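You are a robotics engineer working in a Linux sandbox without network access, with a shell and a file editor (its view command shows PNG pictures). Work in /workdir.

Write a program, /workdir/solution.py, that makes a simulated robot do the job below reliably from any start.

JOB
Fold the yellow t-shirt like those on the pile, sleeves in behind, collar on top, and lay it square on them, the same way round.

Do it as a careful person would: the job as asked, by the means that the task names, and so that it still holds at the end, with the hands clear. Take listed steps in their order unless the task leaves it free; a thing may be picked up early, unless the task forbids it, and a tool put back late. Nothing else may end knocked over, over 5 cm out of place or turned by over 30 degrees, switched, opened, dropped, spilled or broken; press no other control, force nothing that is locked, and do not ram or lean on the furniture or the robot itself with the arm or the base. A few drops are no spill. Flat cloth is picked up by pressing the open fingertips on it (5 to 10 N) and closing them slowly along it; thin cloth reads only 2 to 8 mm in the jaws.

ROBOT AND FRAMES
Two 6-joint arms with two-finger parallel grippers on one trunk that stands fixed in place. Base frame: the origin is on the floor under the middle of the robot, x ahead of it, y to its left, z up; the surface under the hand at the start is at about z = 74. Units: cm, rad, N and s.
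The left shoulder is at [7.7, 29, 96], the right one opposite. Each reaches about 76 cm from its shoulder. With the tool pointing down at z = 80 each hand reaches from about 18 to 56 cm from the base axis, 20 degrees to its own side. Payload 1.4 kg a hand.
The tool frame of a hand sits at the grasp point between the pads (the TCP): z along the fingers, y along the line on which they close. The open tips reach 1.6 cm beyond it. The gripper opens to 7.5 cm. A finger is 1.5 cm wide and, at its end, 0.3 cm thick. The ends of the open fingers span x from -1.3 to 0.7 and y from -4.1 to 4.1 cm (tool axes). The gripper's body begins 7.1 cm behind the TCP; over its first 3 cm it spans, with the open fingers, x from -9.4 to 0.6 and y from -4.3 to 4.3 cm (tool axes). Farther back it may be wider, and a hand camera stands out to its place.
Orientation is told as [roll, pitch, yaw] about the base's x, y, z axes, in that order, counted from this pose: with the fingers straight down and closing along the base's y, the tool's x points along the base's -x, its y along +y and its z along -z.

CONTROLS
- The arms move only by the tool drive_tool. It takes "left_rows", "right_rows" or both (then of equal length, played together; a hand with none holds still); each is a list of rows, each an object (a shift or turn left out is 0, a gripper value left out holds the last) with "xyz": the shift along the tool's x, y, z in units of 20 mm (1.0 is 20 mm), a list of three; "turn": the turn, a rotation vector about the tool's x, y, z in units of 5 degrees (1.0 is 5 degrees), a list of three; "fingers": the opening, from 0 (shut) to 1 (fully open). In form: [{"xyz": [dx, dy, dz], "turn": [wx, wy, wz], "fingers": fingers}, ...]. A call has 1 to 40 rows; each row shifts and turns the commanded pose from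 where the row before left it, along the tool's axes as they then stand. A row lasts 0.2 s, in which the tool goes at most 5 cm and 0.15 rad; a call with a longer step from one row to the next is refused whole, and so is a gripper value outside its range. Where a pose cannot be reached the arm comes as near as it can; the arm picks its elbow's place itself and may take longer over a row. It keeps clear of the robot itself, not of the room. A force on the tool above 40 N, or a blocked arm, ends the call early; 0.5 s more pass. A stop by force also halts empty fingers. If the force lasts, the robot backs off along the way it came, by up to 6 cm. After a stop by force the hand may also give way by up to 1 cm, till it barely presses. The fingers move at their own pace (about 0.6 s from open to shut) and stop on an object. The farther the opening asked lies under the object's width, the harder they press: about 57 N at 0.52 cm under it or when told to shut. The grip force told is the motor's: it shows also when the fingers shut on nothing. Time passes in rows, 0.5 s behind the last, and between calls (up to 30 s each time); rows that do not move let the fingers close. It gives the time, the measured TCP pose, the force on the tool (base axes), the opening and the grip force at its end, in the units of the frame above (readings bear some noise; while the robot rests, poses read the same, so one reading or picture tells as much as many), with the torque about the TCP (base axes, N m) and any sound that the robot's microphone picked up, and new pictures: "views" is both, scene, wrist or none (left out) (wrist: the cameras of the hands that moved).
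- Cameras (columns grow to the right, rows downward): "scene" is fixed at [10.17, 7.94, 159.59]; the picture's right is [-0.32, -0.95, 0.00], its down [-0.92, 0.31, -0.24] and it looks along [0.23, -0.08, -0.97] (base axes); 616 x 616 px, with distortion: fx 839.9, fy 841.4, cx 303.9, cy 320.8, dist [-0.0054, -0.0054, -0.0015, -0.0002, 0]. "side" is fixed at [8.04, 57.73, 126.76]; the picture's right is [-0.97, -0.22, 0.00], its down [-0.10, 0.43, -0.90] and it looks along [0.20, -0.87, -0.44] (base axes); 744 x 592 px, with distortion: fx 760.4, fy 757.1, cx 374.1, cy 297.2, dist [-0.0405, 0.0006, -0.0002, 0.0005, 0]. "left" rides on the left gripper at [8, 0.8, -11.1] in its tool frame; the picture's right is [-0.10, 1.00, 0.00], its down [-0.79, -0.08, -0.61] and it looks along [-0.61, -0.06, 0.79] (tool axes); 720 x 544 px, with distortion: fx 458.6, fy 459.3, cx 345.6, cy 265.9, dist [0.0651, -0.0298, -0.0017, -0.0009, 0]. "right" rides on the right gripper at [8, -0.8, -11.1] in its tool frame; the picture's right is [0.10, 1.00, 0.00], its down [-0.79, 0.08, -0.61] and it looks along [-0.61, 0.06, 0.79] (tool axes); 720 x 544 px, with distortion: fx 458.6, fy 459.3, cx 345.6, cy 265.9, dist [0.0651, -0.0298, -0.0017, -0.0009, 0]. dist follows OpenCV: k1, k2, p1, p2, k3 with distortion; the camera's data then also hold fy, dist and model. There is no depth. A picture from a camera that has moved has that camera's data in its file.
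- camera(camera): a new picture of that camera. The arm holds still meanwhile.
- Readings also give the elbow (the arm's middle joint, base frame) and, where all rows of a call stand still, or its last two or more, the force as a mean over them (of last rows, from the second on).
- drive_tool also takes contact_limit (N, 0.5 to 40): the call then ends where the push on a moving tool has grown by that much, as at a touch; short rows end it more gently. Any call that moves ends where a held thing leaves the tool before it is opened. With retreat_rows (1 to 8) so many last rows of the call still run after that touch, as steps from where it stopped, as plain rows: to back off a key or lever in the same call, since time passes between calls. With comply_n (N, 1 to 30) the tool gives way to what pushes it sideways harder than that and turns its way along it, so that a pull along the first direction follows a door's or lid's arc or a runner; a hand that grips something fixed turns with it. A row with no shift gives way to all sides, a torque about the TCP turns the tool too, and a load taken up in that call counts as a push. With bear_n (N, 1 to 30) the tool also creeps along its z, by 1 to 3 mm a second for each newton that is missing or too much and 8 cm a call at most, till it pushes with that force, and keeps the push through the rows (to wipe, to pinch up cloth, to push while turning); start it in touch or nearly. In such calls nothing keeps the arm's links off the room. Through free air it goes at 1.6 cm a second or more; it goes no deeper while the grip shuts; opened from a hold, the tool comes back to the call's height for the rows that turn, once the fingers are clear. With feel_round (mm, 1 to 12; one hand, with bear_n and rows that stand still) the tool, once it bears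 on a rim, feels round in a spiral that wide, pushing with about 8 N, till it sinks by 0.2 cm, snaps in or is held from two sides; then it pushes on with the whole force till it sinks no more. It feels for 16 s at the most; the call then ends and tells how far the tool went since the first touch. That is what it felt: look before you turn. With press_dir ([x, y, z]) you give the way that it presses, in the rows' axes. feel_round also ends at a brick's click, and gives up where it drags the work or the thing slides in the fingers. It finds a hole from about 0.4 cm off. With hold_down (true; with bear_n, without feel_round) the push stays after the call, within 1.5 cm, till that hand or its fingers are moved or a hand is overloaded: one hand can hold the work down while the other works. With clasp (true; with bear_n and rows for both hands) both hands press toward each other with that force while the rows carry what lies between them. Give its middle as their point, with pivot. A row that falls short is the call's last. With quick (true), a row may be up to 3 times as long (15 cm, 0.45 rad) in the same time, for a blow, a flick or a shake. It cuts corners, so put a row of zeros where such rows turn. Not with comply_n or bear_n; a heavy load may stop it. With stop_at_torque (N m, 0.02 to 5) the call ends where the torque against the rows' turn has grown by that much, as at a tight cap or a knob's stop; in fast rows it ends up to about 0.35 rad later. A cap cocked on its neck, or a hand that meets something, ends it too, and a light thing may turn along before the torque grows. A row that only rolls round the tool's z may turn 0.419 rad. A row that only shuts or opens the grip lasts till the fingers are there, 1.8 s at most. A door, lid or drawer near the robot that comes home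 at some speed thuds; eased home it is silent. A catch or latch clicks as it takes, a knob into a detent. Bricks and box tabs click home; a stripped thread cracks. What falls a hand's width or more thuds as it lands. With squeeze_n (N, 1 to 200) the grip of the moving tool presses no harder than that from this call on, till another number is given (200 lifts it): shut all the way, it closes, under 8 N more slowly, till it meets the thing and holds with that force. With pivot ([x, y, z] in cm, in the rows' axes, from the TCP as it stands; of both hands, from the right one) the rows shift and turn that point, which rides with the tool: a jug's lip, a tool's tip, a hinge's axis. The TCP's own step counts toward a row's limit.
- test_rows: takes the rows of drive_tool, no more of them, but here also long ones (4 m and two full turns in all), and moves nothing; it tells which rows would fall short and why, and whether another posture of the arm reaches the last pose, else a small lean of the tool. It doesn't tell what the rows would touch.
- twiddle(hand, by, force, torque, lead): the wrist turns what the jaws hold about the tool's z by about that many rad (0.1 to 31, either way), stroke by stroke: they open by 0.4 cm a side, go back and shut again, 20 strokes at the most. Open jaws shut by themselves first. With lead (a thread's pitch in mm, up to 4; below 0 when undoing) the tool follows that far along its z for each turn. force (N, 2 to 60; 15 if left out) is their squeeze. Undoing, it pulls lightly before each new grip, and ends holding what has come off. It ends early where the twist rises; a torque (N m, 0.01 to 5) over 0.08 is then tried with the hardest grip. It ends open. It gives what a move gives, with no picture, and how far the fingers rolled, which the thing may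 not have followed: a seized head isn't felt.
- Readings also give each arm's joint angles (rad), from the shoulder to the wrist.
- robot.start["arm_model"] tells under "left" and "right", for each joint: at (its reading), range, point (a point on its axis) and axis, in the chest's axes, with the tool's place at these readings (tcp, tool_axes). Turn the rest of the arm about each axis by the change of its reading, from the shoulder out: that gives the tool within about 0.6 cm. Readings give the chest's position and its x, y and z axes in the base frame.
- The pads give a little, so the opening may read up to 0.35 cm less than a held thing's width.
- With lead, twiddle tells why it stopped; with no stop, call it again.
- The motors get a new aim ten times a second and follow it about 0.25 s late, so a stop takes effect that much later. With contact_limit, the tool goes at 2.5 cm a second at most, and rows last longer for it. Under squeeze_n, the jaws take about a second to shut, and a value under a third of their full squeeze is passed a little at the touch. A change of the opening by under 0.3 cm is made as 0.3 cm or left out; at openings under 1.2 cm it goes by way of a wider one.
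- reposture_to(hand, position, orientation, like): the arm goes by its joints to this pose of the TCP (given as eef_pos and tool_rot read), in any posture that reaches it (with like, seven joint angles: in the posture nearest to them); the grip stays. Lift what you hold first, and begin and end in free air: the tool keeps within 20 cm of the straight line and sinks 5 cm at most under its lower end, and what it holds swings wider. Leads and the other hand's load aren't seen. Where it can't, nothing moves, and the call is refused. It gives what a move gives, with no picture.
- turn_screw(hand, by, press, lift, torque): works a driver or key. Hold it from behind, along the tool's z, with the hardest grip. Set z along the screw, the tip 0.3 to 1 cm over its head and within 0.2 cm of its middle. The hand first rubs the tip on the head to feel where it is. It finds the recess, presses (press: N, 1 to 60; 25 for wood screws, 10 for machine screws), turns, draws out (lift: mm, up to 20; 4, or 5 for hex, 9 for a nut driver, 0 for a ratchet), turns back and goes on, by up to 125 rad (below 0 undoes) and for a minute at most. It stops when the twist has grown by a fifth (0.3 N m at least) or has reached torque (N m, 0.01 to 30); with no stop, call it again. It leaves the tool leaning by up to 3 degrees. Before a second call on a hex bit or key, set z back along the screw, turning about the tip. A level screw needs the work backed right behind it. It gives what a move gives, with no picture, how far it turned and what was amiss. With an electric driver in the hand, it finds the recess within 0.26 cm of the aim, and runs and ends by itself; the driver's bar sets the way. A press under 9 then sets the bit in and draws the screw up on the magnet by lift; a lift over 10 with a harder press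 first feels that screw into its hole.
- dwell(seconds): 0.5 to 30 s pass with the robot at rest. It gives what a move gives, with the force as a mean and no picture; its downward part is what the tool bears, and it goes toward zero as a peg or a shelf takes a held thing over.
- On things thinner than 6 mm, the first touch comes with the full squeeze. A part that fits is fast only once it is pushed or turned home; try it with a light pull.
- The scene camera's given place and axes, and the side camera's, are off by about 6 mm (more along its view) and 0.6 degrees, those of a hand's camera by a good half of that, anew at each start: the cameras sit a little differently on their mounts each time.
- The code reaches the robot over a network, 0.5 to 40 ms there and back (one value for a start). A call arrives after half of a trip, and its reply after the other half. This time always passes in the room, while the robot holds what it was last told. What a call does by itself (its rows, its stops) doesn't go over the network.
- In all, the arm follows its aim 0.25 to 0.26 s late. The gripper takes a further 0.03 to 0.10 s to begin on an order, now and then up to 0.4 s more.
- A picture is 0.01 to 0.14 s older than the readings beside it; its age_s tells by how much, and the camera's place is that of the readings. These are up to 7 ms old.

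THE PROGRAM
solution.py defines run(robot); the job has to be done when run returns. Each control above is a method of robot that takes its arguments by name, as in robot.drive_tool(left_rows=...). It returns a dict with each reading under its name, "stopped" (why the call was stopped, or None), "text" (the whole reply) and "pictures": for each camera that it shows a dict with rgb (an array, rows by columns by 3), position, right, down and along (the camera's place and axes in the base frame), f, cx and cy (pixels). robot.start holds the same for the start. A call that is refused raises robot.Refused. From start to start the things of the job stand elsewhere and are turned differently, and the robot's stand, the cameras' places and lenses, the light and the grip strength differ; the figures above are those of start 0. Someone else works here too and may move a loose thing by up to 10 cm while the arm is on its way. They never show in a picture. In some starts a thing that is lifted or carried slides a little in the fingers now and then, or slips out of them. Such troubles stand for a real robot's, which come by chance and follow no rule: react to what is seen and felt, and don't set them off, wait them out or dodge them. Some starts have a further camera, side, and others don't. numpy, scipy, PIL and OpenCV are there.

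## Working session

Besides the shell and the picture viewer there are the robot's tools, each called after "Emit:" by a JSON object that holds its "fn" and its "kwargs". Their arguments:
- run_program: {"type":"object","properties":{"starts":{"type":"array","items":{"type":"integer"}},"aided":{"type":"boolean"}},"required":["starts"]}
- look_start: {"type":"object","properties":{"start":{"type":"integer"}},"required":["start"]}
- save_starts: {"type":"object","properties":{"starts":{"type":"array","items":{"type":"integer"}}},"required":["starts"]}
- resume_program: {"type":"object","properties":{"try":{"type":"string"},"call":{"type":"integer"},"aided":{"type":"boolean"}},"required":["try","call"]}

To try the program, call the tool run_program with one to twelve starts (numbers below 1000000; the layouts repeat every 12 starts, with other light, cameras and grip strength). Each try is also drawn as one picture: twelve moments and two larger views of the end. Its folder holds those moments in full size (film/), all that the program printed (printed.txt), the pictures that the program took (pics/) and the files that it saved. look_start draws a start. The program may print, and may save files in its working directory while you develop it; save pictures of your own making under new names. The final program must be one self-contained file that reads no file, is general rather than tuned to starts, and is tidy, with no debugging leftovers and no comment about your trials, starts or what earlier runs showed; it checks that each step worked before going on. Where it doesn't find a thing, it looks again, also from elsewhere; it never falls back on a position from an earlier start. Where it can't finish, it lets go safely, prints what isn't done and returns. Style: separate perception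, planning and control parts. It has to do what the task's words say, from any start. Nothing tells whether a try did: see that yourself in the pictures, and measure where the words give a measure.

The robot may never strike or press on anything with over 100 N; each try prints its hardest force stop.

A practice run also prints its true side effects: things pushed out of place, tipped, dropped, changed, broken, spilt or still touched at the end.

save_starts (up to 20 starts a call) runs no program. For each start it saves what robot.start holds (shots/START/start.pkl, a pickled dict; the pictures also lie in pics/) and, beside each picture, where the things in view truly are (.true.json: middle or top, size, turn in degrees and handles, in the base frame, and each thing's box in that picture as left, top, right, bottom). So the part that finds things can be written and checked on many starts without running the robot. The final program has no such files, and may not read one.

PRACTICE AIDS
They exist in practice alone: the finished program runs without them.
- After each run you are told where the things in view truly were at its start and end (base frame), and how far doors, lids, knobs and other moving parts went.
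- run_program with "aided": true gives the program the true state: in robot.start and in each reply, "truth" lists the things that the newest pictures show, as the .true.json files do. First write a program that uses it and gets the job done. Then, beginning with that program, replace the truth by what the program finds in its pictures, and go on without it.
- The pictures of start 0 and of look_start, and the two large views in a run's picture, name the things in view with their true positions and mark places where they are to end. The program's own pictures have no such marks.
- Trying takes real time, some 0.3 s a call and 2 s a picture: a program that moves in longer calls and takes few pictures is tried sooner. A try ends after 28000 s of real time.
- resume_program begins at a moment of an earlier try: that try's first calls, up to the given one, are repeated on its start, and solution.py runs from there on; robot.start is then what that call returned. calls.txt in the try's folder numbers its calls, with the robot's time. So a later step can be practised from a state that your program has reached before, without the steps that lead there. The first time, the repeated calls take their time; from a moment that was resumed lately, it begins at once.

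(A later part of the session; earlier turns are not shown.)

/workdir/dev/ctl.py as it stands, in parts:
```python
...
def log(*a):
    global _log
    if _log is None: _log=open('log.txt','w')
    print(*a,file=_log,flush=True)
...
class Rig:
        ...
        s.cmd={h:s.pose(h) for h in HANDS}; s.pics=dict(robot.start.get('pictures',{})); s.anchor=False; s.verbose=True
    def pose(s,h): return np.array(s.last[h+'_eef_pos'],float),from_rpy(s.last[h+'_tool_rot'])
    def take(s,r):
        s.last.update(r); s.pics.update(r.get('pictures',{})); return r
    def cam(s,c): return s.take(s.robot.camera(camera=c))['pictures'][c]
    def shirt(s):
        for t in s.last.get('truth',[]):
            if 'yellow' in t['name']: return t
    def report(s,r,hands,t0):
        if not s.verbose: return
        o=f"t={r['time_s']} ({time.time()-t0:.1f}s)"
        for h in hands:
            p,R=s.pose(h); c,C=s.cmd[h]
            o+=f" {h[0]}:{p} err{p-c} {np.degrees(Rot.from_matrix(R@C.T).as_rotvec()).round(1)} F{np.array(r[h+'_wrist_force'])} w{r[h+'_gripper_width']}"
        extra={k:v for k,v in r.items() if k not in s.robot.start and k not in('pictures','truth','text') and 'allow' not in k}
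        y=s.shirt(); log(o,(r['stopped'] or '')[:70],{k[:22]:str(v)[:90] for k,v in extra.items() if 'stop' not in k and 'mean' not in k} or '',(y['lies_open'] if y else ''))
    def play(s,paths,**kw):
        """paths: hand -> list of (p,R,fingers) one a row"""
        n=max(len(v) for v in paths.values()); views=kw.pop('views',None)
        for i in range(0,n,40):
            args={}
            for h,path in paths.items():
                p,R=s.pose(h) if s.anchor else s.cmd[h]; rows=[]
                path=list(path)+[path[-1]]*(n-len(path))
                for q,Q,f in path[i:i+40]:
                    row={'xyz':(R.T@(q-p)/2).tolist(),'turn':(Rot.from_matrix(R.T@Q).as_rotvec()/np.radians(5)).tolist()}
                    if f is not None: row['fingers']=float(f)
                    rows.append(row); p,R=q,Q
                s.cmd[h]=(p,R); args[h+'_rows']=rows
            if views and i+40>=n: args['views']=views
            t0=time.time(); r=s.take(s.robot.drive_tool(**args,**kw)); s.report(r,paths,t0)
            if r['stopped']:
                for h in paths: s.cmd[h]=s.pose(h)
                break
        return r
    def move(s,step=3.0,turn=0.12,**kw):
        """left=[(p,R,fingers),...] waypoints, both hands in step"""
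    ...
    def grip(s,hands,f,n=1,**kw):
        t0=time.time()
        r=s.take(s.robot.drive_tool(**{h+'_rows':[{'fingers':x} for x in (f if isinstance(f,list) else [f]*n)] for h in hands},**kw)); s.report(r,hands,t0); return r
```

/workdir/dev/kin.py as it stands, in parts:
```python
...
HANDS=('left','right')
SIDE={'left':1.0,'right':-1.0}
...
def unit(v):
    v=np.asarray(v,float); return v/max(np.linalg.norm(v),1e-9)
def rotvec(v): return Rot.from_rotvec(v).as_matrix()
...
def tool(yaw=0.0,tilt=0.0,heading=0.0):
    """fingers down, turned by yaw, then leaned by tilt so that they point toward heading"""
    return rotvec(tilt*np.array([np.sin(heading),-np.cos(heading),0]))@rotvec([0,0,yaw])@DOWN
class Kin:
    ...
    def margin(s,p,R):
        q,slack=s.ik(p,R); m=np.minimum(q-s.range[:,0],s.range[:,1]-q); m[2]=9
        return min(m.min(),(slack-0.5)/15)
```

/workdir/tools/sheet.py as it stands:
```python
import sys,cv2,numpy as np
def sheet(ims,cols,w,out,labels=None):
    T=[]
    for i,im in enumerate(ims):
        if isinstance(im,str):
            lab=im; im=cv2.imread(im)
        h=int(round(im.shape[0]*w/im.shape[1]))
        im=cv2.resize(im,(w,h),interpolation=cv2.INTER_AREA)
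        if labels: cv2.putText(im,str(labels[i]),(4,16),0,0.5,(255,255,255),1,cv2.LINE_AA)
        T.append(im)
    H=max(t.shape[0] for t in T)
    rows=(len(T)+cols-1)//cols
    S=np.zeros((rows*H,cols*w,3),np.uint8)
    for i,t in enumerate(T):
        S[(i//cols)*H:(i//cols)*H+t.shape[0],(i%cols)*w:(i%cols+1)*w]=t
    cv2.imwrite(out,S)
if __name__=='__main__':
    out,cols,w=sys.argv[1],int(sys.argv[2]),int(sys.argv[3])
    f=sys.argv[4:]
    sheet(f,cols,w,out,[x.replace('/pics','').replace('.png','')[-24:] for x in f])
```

View /workdir/v/a.jpg

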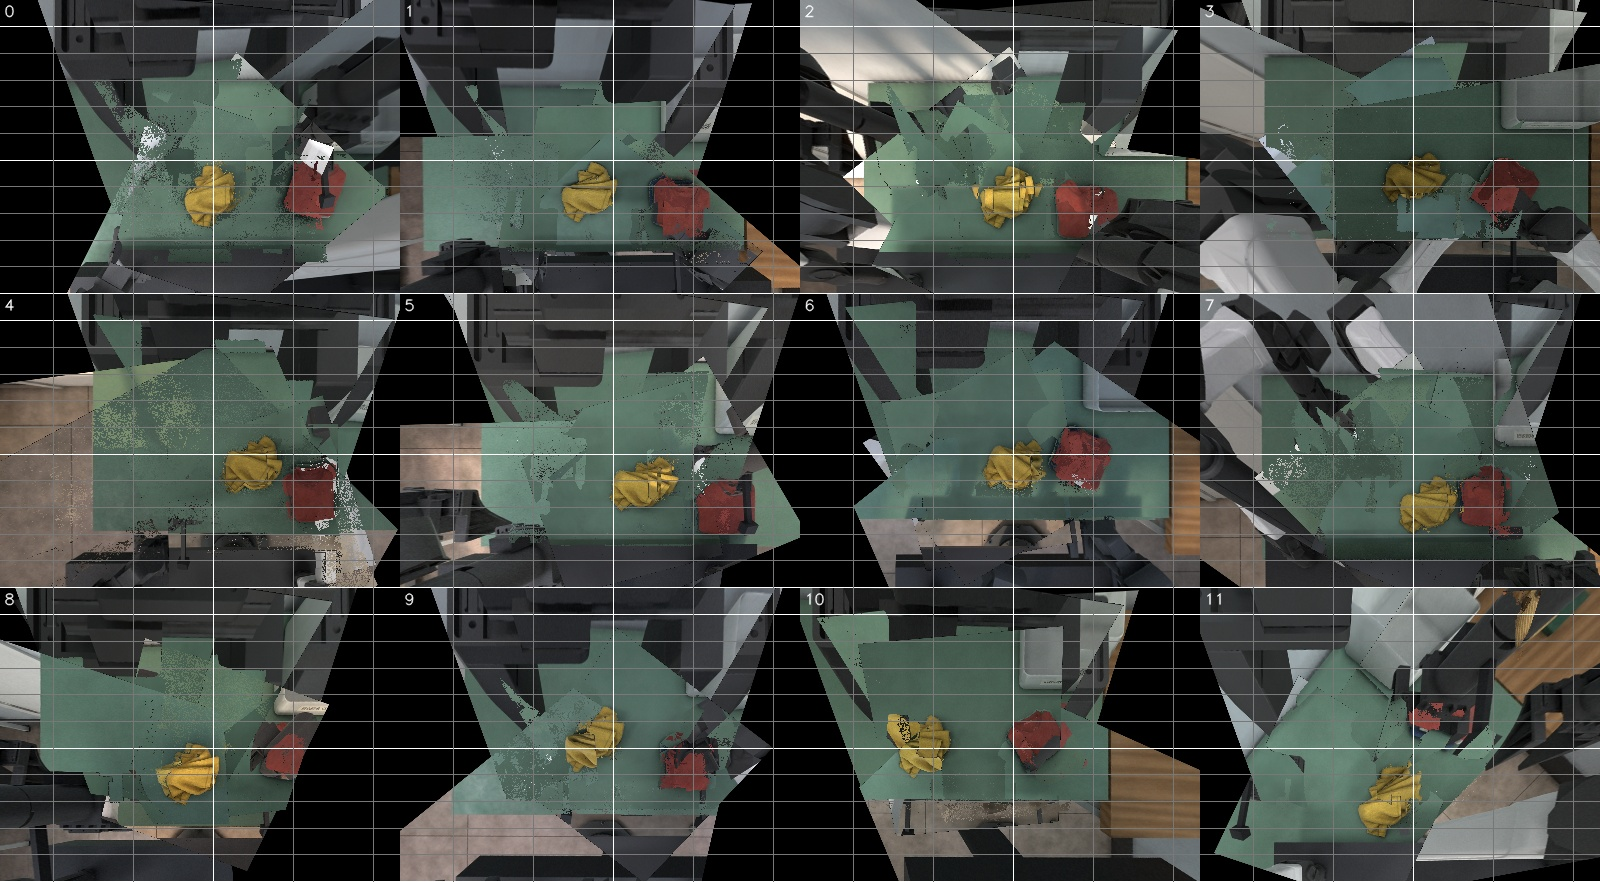

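```bash
cd /workdir; cat >> dev/ctl.py <<'E'
    # ---- poses given as position, yaw, and a lean away from the shoulder
    def az(s,h,p): d=np.asarray(p)[:2]-s.kin[h].base; return np.arctan2(d[1],d[0])
    def lean(s,h,p,yaw,lo=0.0,m=0.08):
        best=(-9,None)
        for t in np.arange(lo,1.75,0.04):
            R=tool(yaw,t,s.az(h,p)); k=s.kin[h].margin(np.asarray(p,float),R)
            if k>m: return R
            if k>best[0]: best=(k,R)
        log('unreachable',h,p,best[0]); return best[1]
    def yaw(s,h):
        R=s.cmd[h][1]; z=R[:,2]; ax=np.cross(z,[0,0,-1.0]); a=np.arccos(np.clip(-z[2],-1,1))
        F=rotvec(unit(ax)*a)@R; return np.arctan2(-F[1,0],-F[0,0])
    def go(s,step=3.0,**kw):
        """left=[(p,yaw or None,fingers,least lean)]"""
        goals={h:kw.pop(h) for h in HANDS if h in kw}
        goals={h:(g if isinstance(g,list) else [g]) for h,g in goals.items()}
        K=max(len(g) for g in goals.values()); cur={h:(s.cmd[h][0],s.yaw(h),0.0) for h in goals}; way={h:[] for h in goals}
        for k in range(K):
            W={h:list(g[min(k,len(g)-1)])+[None]*3 for h,g in goals.items()}
            n=max(1,int(np.ceil(max(np.linalg.norm(np.array(W[h][0])-cur[h][0]) for h in goals)/(2*step))))
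            for h in goals:
                p0,y0,l0=cur[h]; p=np.array(W[h][0],float); y=s.az(h,p) if W[h][1] is None else W[h][1]; l=W[h][3] or 0.0
                for i in range(1,n+1):
                    q=p0+(p-p0)*i/n; way[h].append((q,s.lean(h,q,y0+(y-y0)*i/n,l0+(l-l0)*i/n),W[h][2]))
                cur[h]=(p,y,l)
        return s.move(step=step,**way,**kw)
    def pinch(s,h,xy,yaw,width=3.5,force=7,views=None):
        az=s.az(h,xy); yaw=az+(yaw-az+np.pi/2)%np.pi-np.pi/2
        p=np.array([xy[0],xy[1],78.0])
        for t in np.arange(0,0.8,0.04):
            R=tool(yaw,t,yaw)
            if s.kin[h].margin(p+[0,0,4],R)>0.08: break
        tip=lambda z: np.array([xy[0],xy[1],z])-R[:,2]*1.6
        s.go(**{h:(tip(86),yaw,width/7.5,t)})
        s.move(**{h:[(tip(80),R),(tip(75.5),R)]},step=2,views=views)
        r=s.move(**{h:(tip(72.5),R)},step=0.4,contact_limit=4)
        t0=time.time()
        rows=[{'fingers':f} for f in np.linspace(width/7.5,0,6)]
        r=s.take(s.robot.drive_tool(**{h+'_rows':[{}]*2+rows},bear_n=force,**({'views':views} if views else {}))); s.report(r,[h],t0)
        s.cmd[h]=(s.pose(h)[0]-[0,0,0.2],R)
        return r
    def truth(s):
        y=s.shirt(); log('  T',y['own_corners'],y['neck'],y['lies_open'],y['top_z']); return np.array(y['own_corners']),np.array(y['neck'])
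    def park(s,hands=HANDS,**kw):
        return s.go(**{h:([30,SIDE[h]*42,102],None,1) for h in hands},step=4,**kw)
E
cat > solution.py <<'E'
import sys; sys.path.insert(0,'/workdir/dev')
from ctl import *
def run(robot):
    g=Rig(robot)
    g.go(left=([25,45,100],None),right=([42,22,116],None))
    g.go(right=[([42,18,108],None),([42,0,88],None),([42,-15,79],None)],step=2)
    g.grip(['right'],0.6)
    g.go(right=([42,-17,90],None))
    g.park(views='both'); g.cam('side'); C,N=g.truth()
E
```

```text
(no output)
```

Emit:
{"fn": "resume_program", "kwargs": {"try": "004_start0", "call": 7, "aided": true}}

```text
start 0: the program ran to its end; ended at 30 s after 6 calls; force stops 0; side effects: none; picture: runs/005_start0/film.png
truly, at the start (base frame, cm): yellow t-shirt middle [37.7, 0.4, 76.2], its own corners (two of the hem, then the upper outer ends) [[34.4, -6.0, 75.7], [33.4, -3.0, 74.1], [39.1, -2.1, 74.1], [28.6, 7.7, 74.1]], the middle of its top edge [40.2, 3.3, 74.4], 23% lying open; folded red t-shirt middle [37.9, -35.3, 79.1], turned -109.0 degrees; folded white t-shirt middle [37.4, -36.0, 77.0], turned -108.0 degrees; folded blue t-shirt middle [38.0, -35.6, 75.0], turned -110.0 degrees
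truly, at the end (base frame, cm): yellow t-shirt middle [42.9, 4.0, 75.7], its own corners (two of the hem, then the upper outer ends) [[38.3, -13.9, 74.2], [49.1, -2.3, 75.0], [44.0, 8.6, 74.1], [37.7, 7.7, 74.1]], the middle of its top edge [42.2, 18.3, 74.3], 36% lying open; folded red t-shirt middle [37.9, -35.3, 79.1], turned -109.0 degrees; folded white t-shirt middle [37.4, -36.0, 77.0], turned -108.0 degrees; folded blue t-shirt middle [38.0, -35.6, 75.0], turned -110.0 degrees; clothes basket middle [63.8, -46.5, 78.2], turned -90.0 degrees; twine spool middle [35.8, -79.5, 77.7], turned -90.0 degrees
```

```bash
cd /workdir; R=$(ls -d runs/* | tail -1); cat $R/log.txt $R/calls.txt; ls $R/pics; python3 tools/sheet.py v/a.jpg 2 600 $(ls $R/pics/*scene.png | tail -1) $(ls $R/pics/*side.png | tail -1)
```

```text
t=18.7 (8.1s) l:[ 24.89  45.22 100.08] err[-0.11  0.22  0.08] [ 0.6  0.3 -0.8] F[-2.3 -1.2 -0.8] w7.5 r:[ 41.56  21.74 116.01] err[-0.44 -0.26  0.01] [-1.3  0.4  0. ] F[-2.6 -3.3 -3.2] w0.37   0.12
t=25.3 (21.4s) r:[ 43.2  -14.34  79.58] err[1.2  0.66 0.58] [ 0.2 -0.8  0.7] F[ 2.5  1.6 -0.6] w0.36   0.35
t=26.8 (4.7s) r:[ 43.26 -14.32  79.48] err[1.26 0.68 0.48] [ 0.2 -1.1  0.7] F[ 1.9  0.6 -1.4] w4.54   0.36
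t=28.1 (1.2s) r:[ 43.36 -16.37  90.21] err[1.36 0.63 0.21] [ 0.7 -2.4  0.8] F[ 1.2  0.3 -1.6] w4.54   0.36
t=30.3 (2.9s) l:[ 30.1  42.2 102. ] err[0.1 0.2 0. ] [0.4 0.1 0.1] F[-1.9 -1.3 -1. ] w7.5 r:[ 31.25 -41.96 101.87] err[ 1.25  0.04 -0.13] [-0.1 -1.7  0.2] F[ 0.9  0.3 -1.6] w7.5   0.36
  T [[38.3, -13.9, 74.2], [49.1, -2.3, 75.0], [44.0, 8.6, 74.1], [37.7, 7.7, 74.1]] [42.2, 18.3, 74.3] 0.36 79.2
1 1.8 s drive_tool
2 4.0 s drive_tool
3 5.0 s drive_tool
4 11.0 s drive_tool
5 12.8 s drive_tool
6 12.9 s camera
7 16.1 s drive_tool
8 18.7 s drive_tool
9 25.3 s drive_tool
10 26.8 s drive_tool
11 28.1 s drive_tool
12 30.3 s drive_tool
13 30.4 s camera
010_right.json
010_right.png
010_scene.json
010_scene.png
016_left.json
016_left.png
016_right.json
016_right.png
016_scene.json
016_scene.png
017_side.json
017_side.png
```

View /workdir/v/a.jpg

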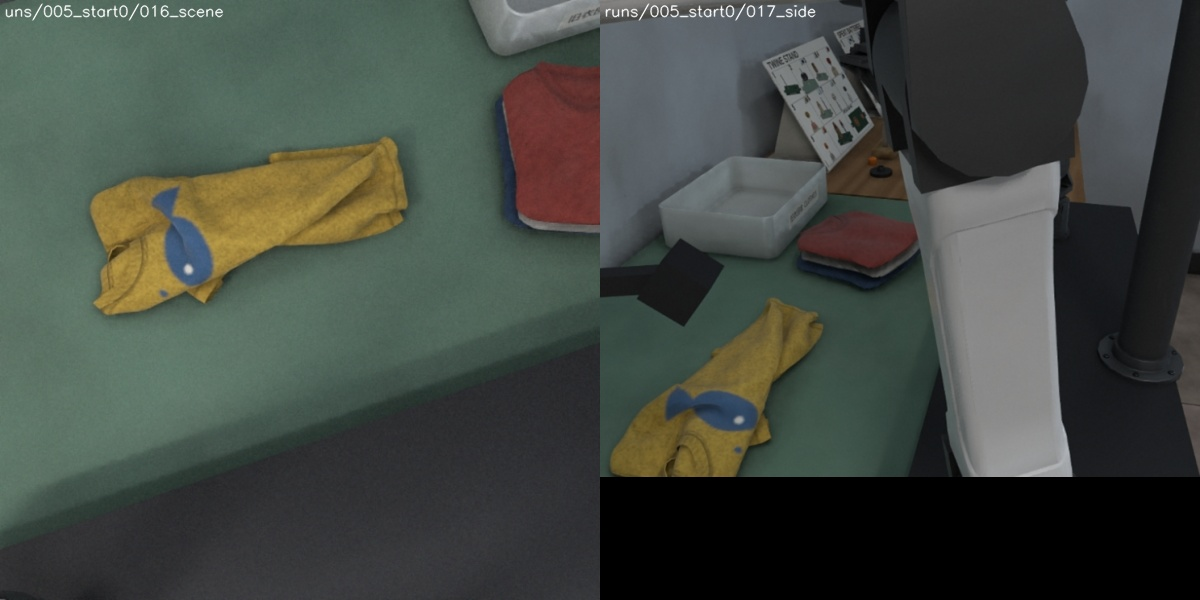

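```bash
cd /workdir; python3 - <<'E'
s=open('/workdir/dev/ctl.py').read()
s=s.replace("    def pose(s,h):","""        import glob,json
        if s.last['time_s']>0:
            for f in sorted(glob.glob('/workdir/runs/*/cmd.jsonl')):
                for l in open(f):
                    e=json.loads(l)
                    if abs(e['t']-s.last['time_s'])<0.35 and all(np.abs(np.array(e['p'][h])-s.pose(h)[0]).max()<0.3 for h in HANDS):
                        s.cmd={h:(np.array(e['c'][h][0]),np.array(e['c'][h][1])) for h in HANDS}; s.found=f
            log('resumed',getattr(s,'found',None))
    def note(s):
        import json
        with open('cmd.jsonl','a') as f: f.write(json.dumps({'t':s.last['time_s'],'p':{h:s.pose(h)[0].tolist() for h in HANDS},'c':{h:[s.cmd[h][0].tolist(),s.cmd[h][1].tolist()] for h in HANDS}})+'\\n')
    def pose(s,h):""",1)
s=s.replace("        if not s.verbose: return\n","        s.note()\n")
s=s.replace("s.cmd[h]=(s.pose(h)[0]-[0,0,0.2],R)\n","s.cmd[h]=(s.pose(h)[0]-[0,0,0.2],R); s.note()\n")
s=s.replace("for h in paths: s.cmd[h]=s.pose(h)\n","for h in paths: s.cmd[h]=s.pose(h)\n                s.note()\n")
open('/workdir/dev/ctl.py','w').write(s)
E
cat > tools/last.sh <<'E'
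#!/bin/bash
# usage: last.sh cols width pattern
cd /workdir; R=$(ls -d runs/* | tail -1); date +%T; echo $R; cut -c1-${4:-230} $R/log.txt; tail -1 $R/calls.txt
python3 tools/sheet.py v/a.jpg ${1:-4} ${2:-400} $(ls $R/pics/*.png | grep -E "${3:-.}")
E
chmod +x tools/last.sh
cat > solution.py <<'E'
import sys; sys.path.insert(0,'/workdir/dev')
from ctl import *
def run(robot):
    g=Rig(robot); g.cmd['right']=(np.array([30,-42,102.]),g.lean('right',[30,-42,102],g.az('right',[30,-42])))
    g.pinch('right',[38.3,-13.2],0,views='wrist'); g.truth()
    g.go(right=([36,-18,82],None))
    C,N=g.truth()
    g.pinch('left',C[1][:2]+[-0.5,0.5],-0.6,views='wrist'); g.truth()
    g.go(left=([45,5,90],None),right=([42,-14,90],None))
    g.go(left=([45,13,118],None),right=([45,-13,118],None),views='both'); g.cam('side'); g.truth()
E
```

```text
(no output)
```

Emit:
{"fn": "resume_program", "kwargs": {"try": "005_start0", "call": 13, "aided": true}}

```text
start 0: the program ran to its end; ended at 63 s after 12 calls; force stops 0; side effects: given tee is still touched; picture: runs/006_start0/film.png
truly, at the start (base frame, cm): yellow t-shirt middle [37.7, 0.4, 76.2], its own corners (two of the hem, then the upper outer ends) [[34.4, -6.0, 75.7], [33.4, -3.0, 74.1], [39.1, -2.1, 74.1], [28.6, 7.7, 74.1]], the middle of its top edge [40.2, 3.3, 74.4], 23% lying open; folded red t-shirt middle [37.9, -35.3, 79.1], turned -109.0 degrees; folded white t-shirt middle [37.4, -36.0, 77.0], turned -108.0 degrees; folded blue t-shirt middle [38.0, -35.6, 75.0], turned -110.0 degrees
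truly, at the end (base frame, cm): yellow t-shirt middle [47.4, 2.3, 105.8], its own corners (two of the hem, then the upper outer ends) [[43.7, -13.2, 115.3], [54.5, -4.9, 103.1], [53.4, 6.5, 99.7], [41.5, -3.1, 92.5]], the middle of its top edge [50.3, 10.4, 93.7], 24% lying open; folded red t-shirt middle [37.9, -35.3, 79.1], turned -109.0 degrees
```

```bash
cd /workdir; tools/last.sh 4 400
```

```text
04:46:40
runs/006_start0
resumed None
t=33.4 (2.0s) r:[ 39.17 -12.63  88.27] err[0.87 0.57 0.67] [ 0.8 -1.3  1.1] F[-2.7 -1.5 -0.9] w3.5   0.36
t=35.2 (3.3s) r:[ 39.48 -12.45  77.93] err[1.18 0.75 0.83] [ 0.6 -1.1  0.9] F[0.5 0.2 0.5] w3.5   0.36
t=37.3 (10.7s) r:[ 39.54 -12.41  76.03] err[1.24 0.79 1.93] [ 0.7 -1.1  0.9] F[-1.2 -0.9  2.7] w3.5 stopped in row 8 (right hand): the force on the tool changed by as muc  0.36
t=45.3 (43.7s) r:[ 39.48 -12.21  75.87] err[-0.06  0.2  -0.16] [ 0.7  0.3 -0. ] F[-1.  -0.2  8.2] w0.65   0.34
  T [[38.1, -12.4, 74.6], [49.1, -2.4, 75.1], [43.9, 8.4, 74.1], [37.6, 7.5, 74.1]] [42.1, 18.1, 74.4] 0.34 79.2
t=46.7 (7.9s) r:[ 36.31 -17.95  81.43] err[ 0.31  0.05 -0.57] [ 1.3 -1.8 -0.7] F[ 2.1 -0.1 -0.5] w0.58   0.36
  T [[35.0, -18.6, 80.0], [47.6, -7.3, 75.2], [42.6, 3.7, 74.1], [36.0, 3.0, 74.1]] [41.3, 13.2, 75.1] 0.36 81.2
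t=50.6 (17.4s) l:[45.42 -2.87 88.76] err[-1.21  3.61  1.26] [0.7 2.9 5.1] F[-3.6  3.1 -1.4] w3.5  {'left hand out of reach': 'row 17 (row 17: the arm would meet the other arm; short by 1.1 cm and 0.035 rad)'} 0.36
t=52.4 (8.2s) l:[44.34 -2.38 78.26] err[-2.29  4.1   1.26] [1.5 4.1 4.4] F[0.1 0.8 1.7] w3.5   0.36
t=54.3 (8.8s) l:[44.66 -2.57 77.16] err[-1.97  3.91  3.16] [1.  3.5 4.5] F[-2.   1.5  2.7] w3.5 stopped in row 7 (left hand): the force on the tool changed by as much  0.36
t=57.4 (17.6s) l:[44.98 -2.74 76.81] err[ 0.32 -0.17 -0.35] [ 0.2 -0.5  0. ] F[-1.   0.6  8.2] w0.15   0.35
  T [[34.9, -18.8, 80.1], [47.8, -7.2, 74.9], [42.6, 3.6, 74.1], [35.9, 2.9, 74.1]] [41.8, 13.0, 75.5] 0.35 81.3
t=59.4 (9.2s) l:[45.91  4.5  89.19] err[ 0.91 -0.5  -0.81] [0.6 1.6 5. ] F[ 2.6 -0.8 -0.3] w0.15 r:[ 42.37 -13.97  89.72] err[ 0.37  0.03 -0.28] [ 1.9 -2.9  0.5] F[-2.  -1.1 -0.2] w0.58   0.29
t=62.5 (19.3s) l:[ 46.71  10.91 118.68] err[ 1.71 -2.09  0.68] [-1.5  0.7  2.8] F[-2.6  0.  -3. ] w0.15 r:[ 43.99 -13.31 117.61] err[-1.01 -0.31 -0.39] [ 1.7 -1.   1.4] F[2.7 3.9 2.8] w0.58   0.24
  T [[43.7, -13.2, 115.3], [54.5, -4.9, 103.1], [53.4, 6.5, 99.7], [41.5, -3.1, 92.5]] [50.3, 10.4, 93.7] 0.24 118.0
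25 62.6 s camera
```

View /workdir/v/a.jpg

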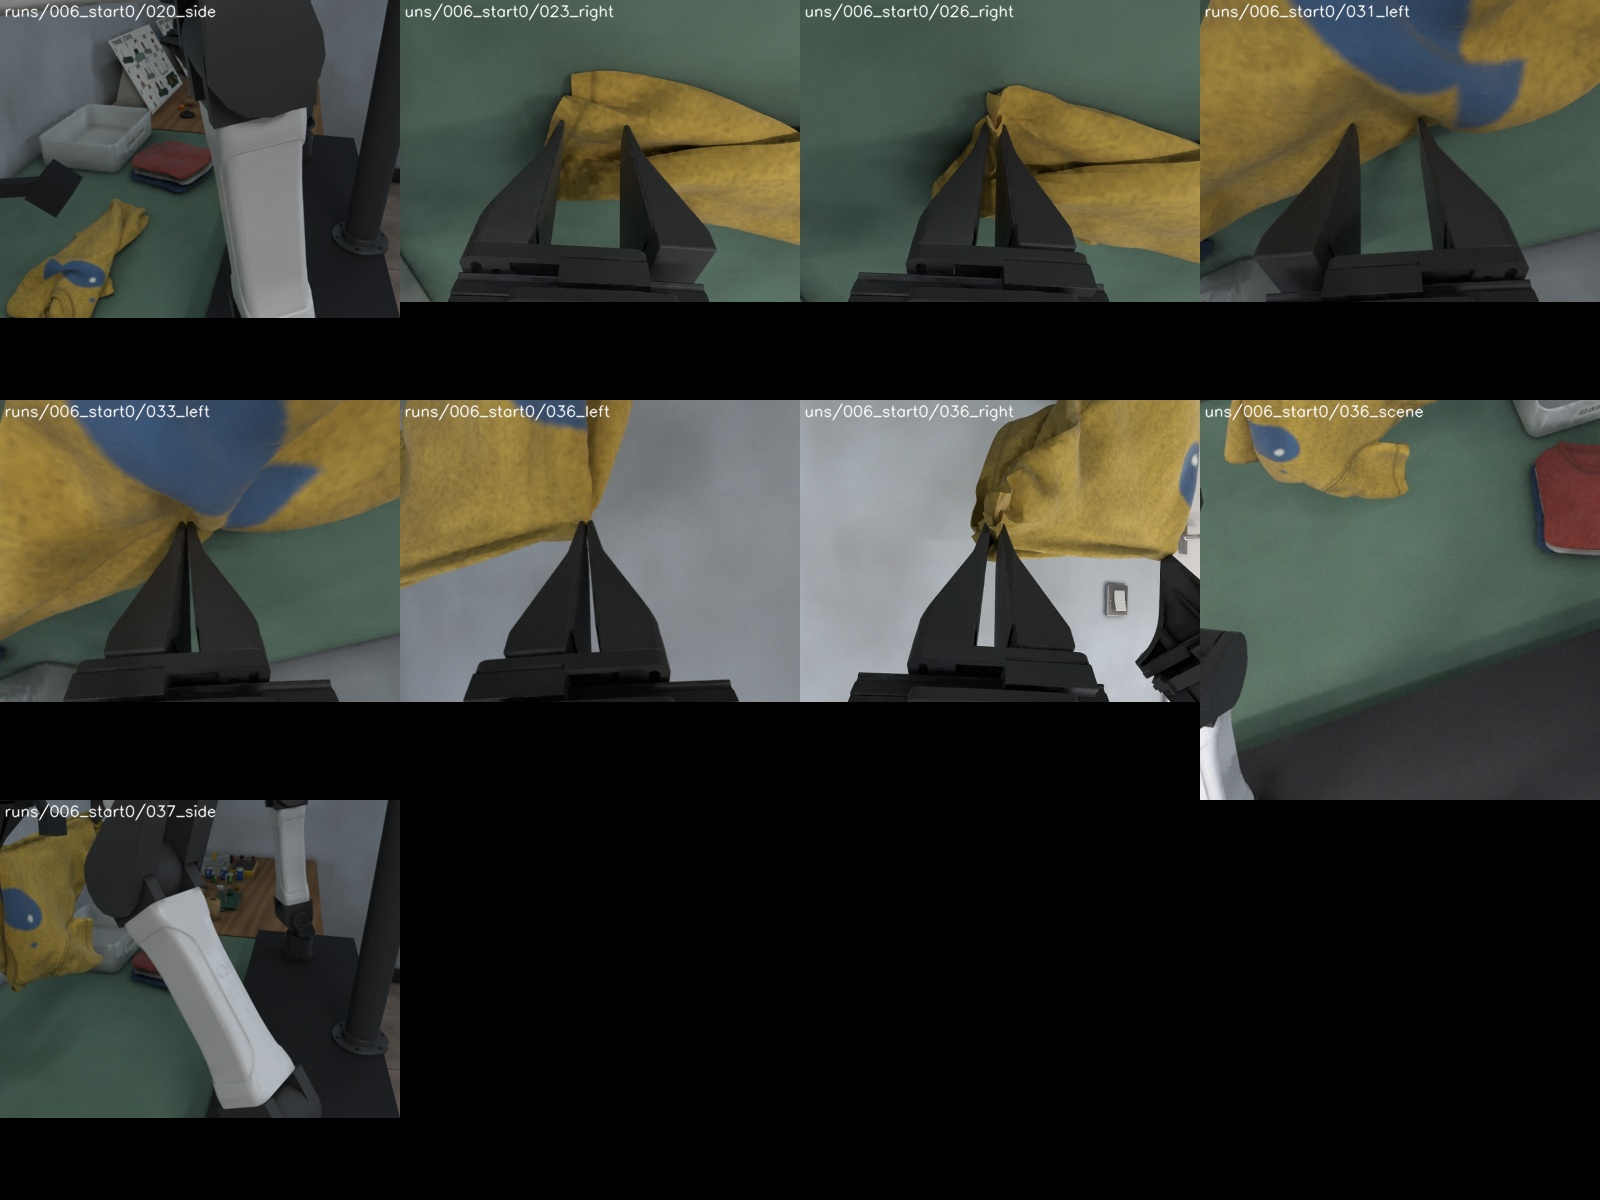

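```bash
cd /workdir; python3 - <<'E'
s=open('/workdir/dev/ctl.py').read()
s=s.replace("""            if r['stopped']:
                for h in paths: s.cmd[h]=s.pose(h)
""","""            for h in paths:
                if any(k.startswith(h+' hand out of reach') for k in r): s.cmd[h]=s.pose(h); s.note()
            if r['stopped']:
                for h in paths:
                    if "row's line" in r['stopped']:
                        d=unit(paths[h][-1][0]-paths[h][0][0]); s.cmd[h]=(s.cmd[h][0]+d*(d@(s.pose(h)[0]-s.cmd[h][0])),s.cmd[h][1])
                    else: s.cmd[h]=s.pose(h)
""")
a=s.index("        r=s.move(**{h:(tip(72.5),R)}"); b=s.index("    def truth")
s=s[:a]+"""        r=s.move(**{h:(tip(72.5),R)},step=0.5,contact_limit=4)
        p=s.cmd[h][0]-[0,0,0.25]
        fs=list(np.linspace(width/7.5,0,8))+[0,0]
        return s.play({h:[(p+[0,0,0.01*(i%2)],R,f) for i,f in enumerate(fs)]},views=views)
"""+s[b:]
s=s.replace("(tip(75.5),R)]","(tip(75),R)]")
open('/workdir/dev/ctl.py','w').write(s)
E
cat > solution.py <<'E'
import sys; sys.path.insert(0,'/workdir/dev')
from ctl import *
def run(robot):
    g=Rig(robot)
    g.grip(['left'],0.6)
    g.go(left=([30,45,105],None),right=([42,0,128],None),step=4)
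    g.go(right=([42,25,122],None),views='scene'); g.truth()
    g.go(right=[([42,22,116],None),([42,0,92],None),([40,-18,80],None)],step=3,views='scene'); g.truth(); g.cam('side')
E
```

```text
(no output)
```

Emit:
{"fn": "resume_program", "kwargs": {"try": "006_start0", "call": 25, "aided": true}}

```text
start 0: the program ran to its end; ended at 73 s after 5 calls; force stops 0; side effects: given pile is still touched; given tee is still touched; picture: runs/007_start0/film.png
truly, at the start (base frame, cm): yellow t-shirt middle [37.7, 0.4, 76.2], its own corners (two of the hem, then the upper outer ends) [[34.4, -6.0, 75.7], [33.4, -3.0, 74.1], [39.1, -2.1, 74.1], [28.6, 7.7, 74.1]], the middle of its top edge [40.2, 3.3, 74.4], 23% lying open; folded red t-shirt middle [37.9, -35.3, 79.1], turned -109.0 degrees; folded white t-shirt middle [37.4, -36.0, 77.0], turned -108.0 degrees; folded blue t-shirt middle [38.0, -35.6, 75.0], turned -110.0 degrees
truly, at the end (base frame, cm): yellow t-shirt middle [33.0, -16.5, 75.3], its own corners (two of the hem, then the upper outer ends) [[21.6, -34.8, 78.2], [28.8, -23.8, 74.1], [47.0, -2.6, 74.7], [26.4, -6.5, 75.2]], the middle of its top edge [44.1, -6.6, 74.8], 40% lying open; folded red t-shirt middle [37.2, -35.9, 79.5], turned -103.0 degrees; folded white t-shirt middle [37.2, -36.1, 77.2], turned -107.0 degrees; folded blue t-shirt middle [38.0, -35.6, 75.0], turned -110.0 degrees; clothes basket middle [63.8, -46.5, 78.2], turned -90.0 degrees
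```

```bash
cd /workdir; tools/last.sh 4 400
```

```text
04:53:09
runs/007_start0
resumed /workdir/runs/006_start0/cmd.jsonl
t=63.6 (7.8s) l:[ 47.3   11.26 118.97] err[ 2.3  -1.74  0.97] [-0.9 -0.7  4. ] F[-2.   1.  -1.9] w4.45   0.15
t=64.8 (6.7s) l:[ 43.95  17.18 116.17] err[ 13.95 -27.82  11.17] [  2.8 -24.7 -41.3] F[ 2.  -0.1  1.3] w4.45 r:[ 43.2  -11.34 119.29] err[  1.2  -11.34  -8.71] [-10.8  17.1 -12.1] F[3.2 0.9 2. ] w0.37  {'left hand out of reach': '
t=67.3 (12.4s) r:[ 46.08  11.54 108.34] err[  4.08 -13.46 -13.66] [-12.5  17.3 -12.5] F[-0.3 -0.4  1.3] w0.37   0.11
  T [[46.6, 12.1, 105.8], [42.5, 10.6, 92.4], [54.9, 7.4, 74.1], [42.9, 16.3, 79.4]] [53.6, 9.1, 74.8] 0.11 109.4
t=72.8 (27.1s) r:[ 23.39 -34.38  79.03] err[-16.61 -16.38  -0.97] [ -9.7  18.6 -12.5] F[1.8 2.9 6.7] w0.36   0.4
  T [[21.6, -34.8, 78.3], [28.8, -23.8, 74.1], [47.0, -2.6, 74.7], [26.4, -6.5, 75.2]] [44.1, -6.6, 74.8] 0.4 79.3
30 72.8 s camera
```

View /workdir/v/a.jpg

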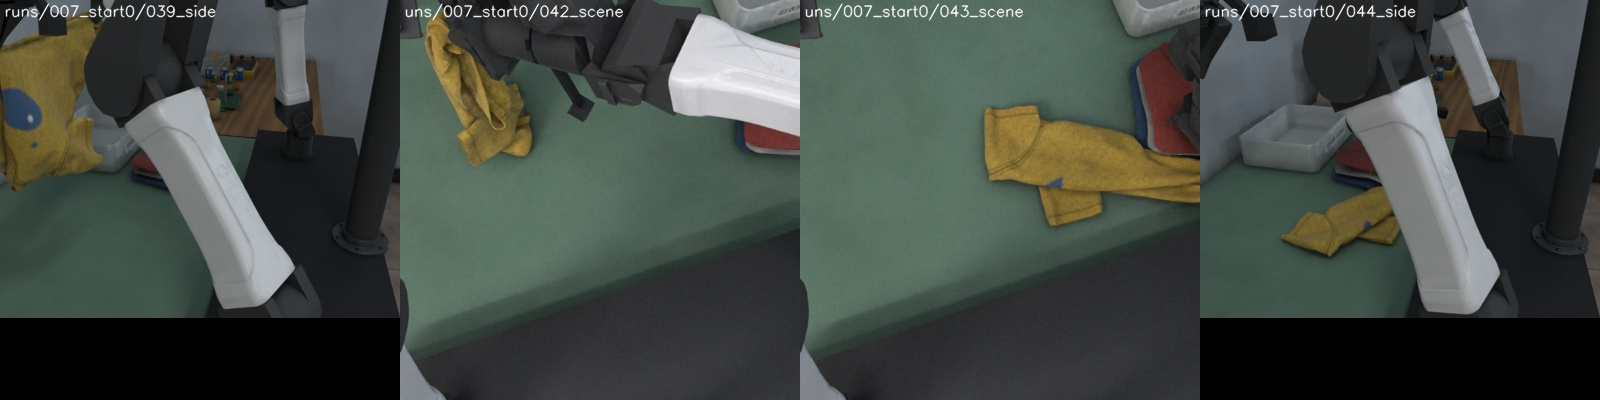

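```bash
cd /workdir; sed -n 3p runs/007_start0/log.txt | cut -c200-; ls runs/007_start0/film; python3 tools/sheet.py v/a.jpg 2 600 runs/007_start0/film/0[46]*.png
```

```text
7  {'left hand out of reach': 'row 3 (row 3: joint 4 at its end (1 is at the shoulder); short by 0.7 cm and 0.035 rad)'} 0.1
00_30s.png
01_37s.png
02_37s.png
03_45s.png
04_51s.png
05_57s.png
06_57s.png
07_63s.png
08_67s.png
09_73s.png
10_73s.png
11_73s.png
```

View /workdir/runs/007_start0/film.png

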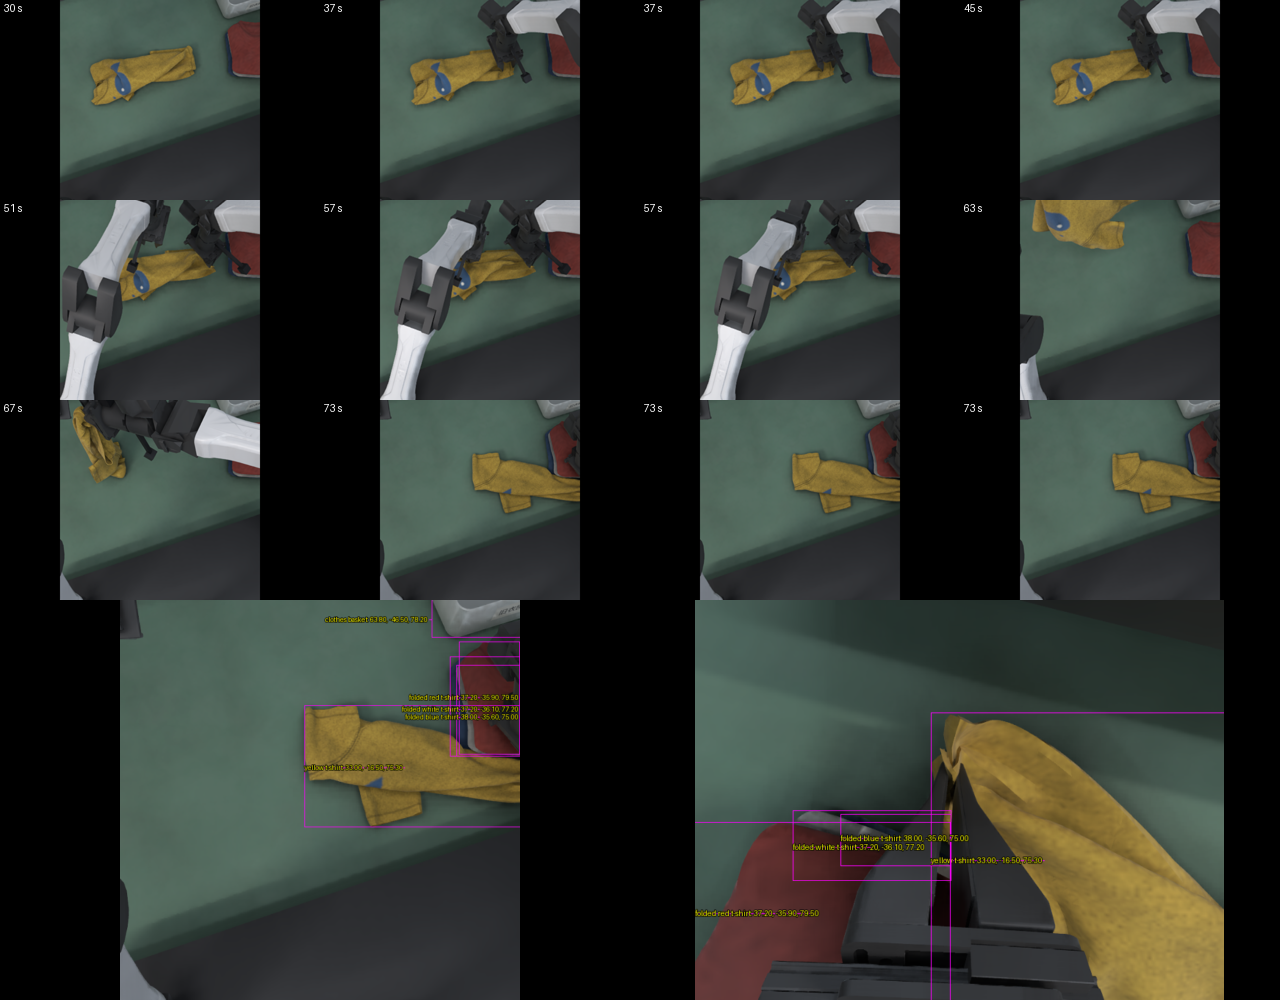

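```bash
cd /workdir; python3 - <<'E'
s=open('/workdir/dev/ctl.py').read()
s=s.replace("""            for h in paths:
                if any(k.startswith(h+' hand out of reach') for k in r): s.cmd[h]=s.pose(h); s.note()
""","""            if any('hand out of reach' in k for k in r):
                for h in paths: s.cmd[h]=s.pose(h)
                s.note(); break
            if not r['stopped']: s.sync(paths)
""")
s=s.replace("    def note(s):","""    def sync(s,hands):
        for h in hands:
            (p,R),(c,C)=s.pose(h),s.cmd[h]
            if np.linalg.norm(s.last[h+'_wrist_force'])>6: continue
            e=p-c; n=np.linalg.norm(e); w=Rot.from_matrix(R@C.T).as_rotvec(); a=np.linalg.norm(w)
            s.cmd[h]=(c+e*max(0,1-0.6/max(n,1e-6)),rotvec(w*max(0,1-0.025/max(a,1e-6)))@C)
        s.note()
    def note(s):""")
s=s.replace("lo=0.0,m=0.08","lo=0.0,m=0.14")
s=s.replace("log('resumed',getattr(s,'found',None))","log('resumed',getattr(s,'found',None)); s.sync(HANDS)")
open('/workdir/dev/ctl.py','w').write(s)
E
cat > solution.py <<'E'
import sys; sys.path.insert(0,'/workdir/dev')
from ctl import *
def run(robot):
    g=Rig(robot)
    g.grip(['left'],0.6)
    g.go(left=([30,48,105],None),right=([42,0,128],None),step=4)
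    g.go(right=([44,28,122],None),views='scene'); g.truth()
    g.go(right=[([44,25,116],None),([44,5,92],None),([42,-12,80],None)],step=3,views='scene'); C,N=g.truth(); g.cam('side')
E
```

```text
(no output)
```

Emit:
{"fn": "resume_program", "kwargs": {"try": "006_start0", "call": 25, "aided": true}}

```text
start 0: the program ran to its end; ended at 75 s after 5 calls; force stops 0; side effects: given tee is still touched; picture: runs/008_start0/film.png
truly, at the start (base frame, cm): yellow t-shirt middle [37.7, 0.4, 76.2], its own corners (two of the hem, then the upper outer ends) [[34.4, -6.0, 75.7], [33.4, -3.0, 74.1], [39.1, -2.1, 74.1], [28.6, 7.7, 74.1]], the middle of its top edge [40.2, 3.3, 74.4], 23% lying open; folded red t-shirt middle [37.9, -35.3, 79.1], turned -109.0 degrees; folded white t-shirt middle [37.4, -36.0, 77.0], turned -108.0 degrees; folded blue t-shirt middle [38.0, -35.6, 75.0], turned -110.0 degrees
truly, at the end (base frame, cm): yellow t-shirt middle [44.2, 7.9, 75.5], its own corners (two of the hem, then the upper outer ends) [[41.1, -13.1, 78.5], [41.7, -0.5, 74.2], [49.5, 26.0, 74.1], [37.8, 15.5, 74.1]], the middle of its top edge [49.1, 21.4, 74.3], 40% lying open; folded red t-shirt middle [37.9, -35.3, 79.1], turned -109.0 degrees; folded blue t-shirt middle [38.0, -35.6, 75.0], turned -110.0 degrees; folded white t-shirt middle [37.4, -36.0, 77.0], turned -108.0 degrees; clothes basket middle [63.8, -46.5, 78.2], turned -90.0 degrees
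```

```bash
cd /workdir; tools/last.sh 4 400
```

```text
04:55:40
runs/008_start0
resumed /workdir/runs/006_start0/cmd.jsonl
t=63.8 (9.6s) l:[ 47.46  11.18 119.03] err[ 1.1  -0.18  0.48] [-0.2 -1.3  2.4] F[-1.5  0.8 -1.6] w4.45   0.1
t=66.9 (15.2s) l:[ 27.34  48.27 106.75] err[-2.66  0.27  1.75] [2.4 2.6 3.6] F[-0.4  0.5  1.1] w4.45 r:[ 41.42  -0.85 127.56] err[-0.58 -0.85 -0.44] [-0.2  0.2 -0.3] F[ 0.1 -1.1 -2.1] w0.37   0.1
unreachable right [ 44.  28. 122.] 0.03578482419045912
t=69.5 (12.9s) r:[ 44.23  27.52 121.69] err[ 0.23 -0.48 -0.31] [-0.7  0.4 -0.9] F[-3.4 -4.2 -2.4] w0.37   0.11
  T [[45.2, 29.1, 119.3], [41.9, 28.1, 104.4], [52.2, 35.7, 84.9], [40.3, 35.0, 94.1]] [51.5, 34.0, 88.0] 0.11 123.4
t=75.1 (28.2s) r:[ 42.28 -12.13  80.04] err[ 0.28 -0.13  0.04] [-0.4 -0.  -0. ] F[ 3.9  1.5 -0.3] w0.37   0.4
  T [[40.9, -13.2, 78.5], [41.7, -0.5, 74.2], [49.5, 26.0, 74.1], [37.8, 15.5, 74.1]] [49.1, 21.4, 74.3] 0.4 79.7
30 75.1 s camera
```

View /workdir/v/a.jpg

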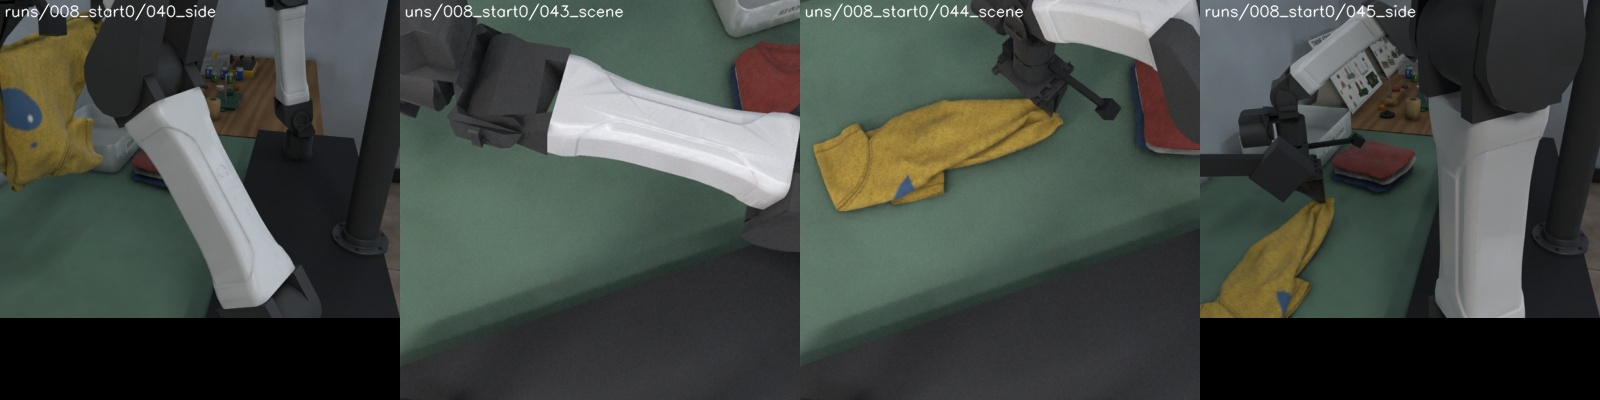

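```bash
cd /workdir; cat > solution.py <<'E'
import sys; sys.path.insert(0,'/workdir/dev')
from ctl import *
def run(robot):
    g=Rig(robot)
    g.grip(['right'],0.6); g.go(right=[([42,-14,90],None),([30,-42,102],None)],step=4,views='scene'); C,N=g.truth()
    g.pinch('left',C[2][:2]+[-0.7,-0.7],0.2,views='wrist')
    g.go(left=[([45,20,100],None),([40,0,128],None),([38,-20,125],None)],step=4); g.truth()
    g.go(left=[([40,-17,119],None),([42,10,92],None),([42,32,80],None)],step=3,views='scene'); C,N=g.truth()
    k=np.argmin(C[:2,1]); d=unit(np.array([42,32])-C[k][:2])
    g.pinch('right',C[k][:2]+d*0.8,np.arctan2(d[1],d[0])+np.pi/2,views='wrist'); g.truth()
    g.go(left=([42,22,105],None),right=([42,-18,105],None),step=4,views='scene'); g.truth()
    (pl,Rl),(pr,Rr)=g.cmd['left'],g.cmd['right']
    g.move(left=(pl+[0,5,0],Rl),right=(pr-[0,5,0],Rr),step=0.5,contact_limit=5,views='scene'); g.truth(); g.cam('side')
E
```

```text
(no output)
```

Emit:
{"fn": "resume_program", "kwargs": {"try": "008_start0", "call": 30, "aided": true}}

```text
start 0: the program ran to its end; ended at 123 s after 15 calls; force stops 0; side effects: given tee is still touched; picture: runs/009_start0/film.png
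truly, at the start (base frame, cm): yellow t-shirt middle [37.7, 0.4, 76.2], its own corners (two of the hem, then the upper outer ends) [[34.4, -6.0, 75.7], [33.4, -3.0, 74.1], [39.1, -2.1, 74.1], [28.6, 7.7, 74.1]], the middle of its top edge [40.2, 3.3, 74.4], 23% lying open; folded red t-shirt middle [37.9, -35.3, 79.1], turned -109.0 degrees; folded white t-shirt middle [37.4, -36.0, 77.0], turned -108.0 degrees; folded blue t-shirt middle [38.0, -35.6, 75.0], turned -110.0 degrees
truly, at the end (base frame, cm): yellow t-shirt middle [40.0, 1.0, 95.1], its own corners (two of the hem, then the upper outer ends) [[41.6, -19.0, 102.7], [43.8, -3.8, 88.2], [43.5, 22.7, 103.6], [36.4, -9.4, 79.0]], the middle of its top edge [39.1, 12.6, 86.3], 23% lying open; folded red t-shirt middle [37.9, -35.3, 79.1], turned -109.0 degrees; folded white t-shirt middle [37.4, -36.0, 77.0], turned -108.0 degrees; folded blue t-shirt middle [38.0, -35.6, 75.0], turned -110.0 degrees
```

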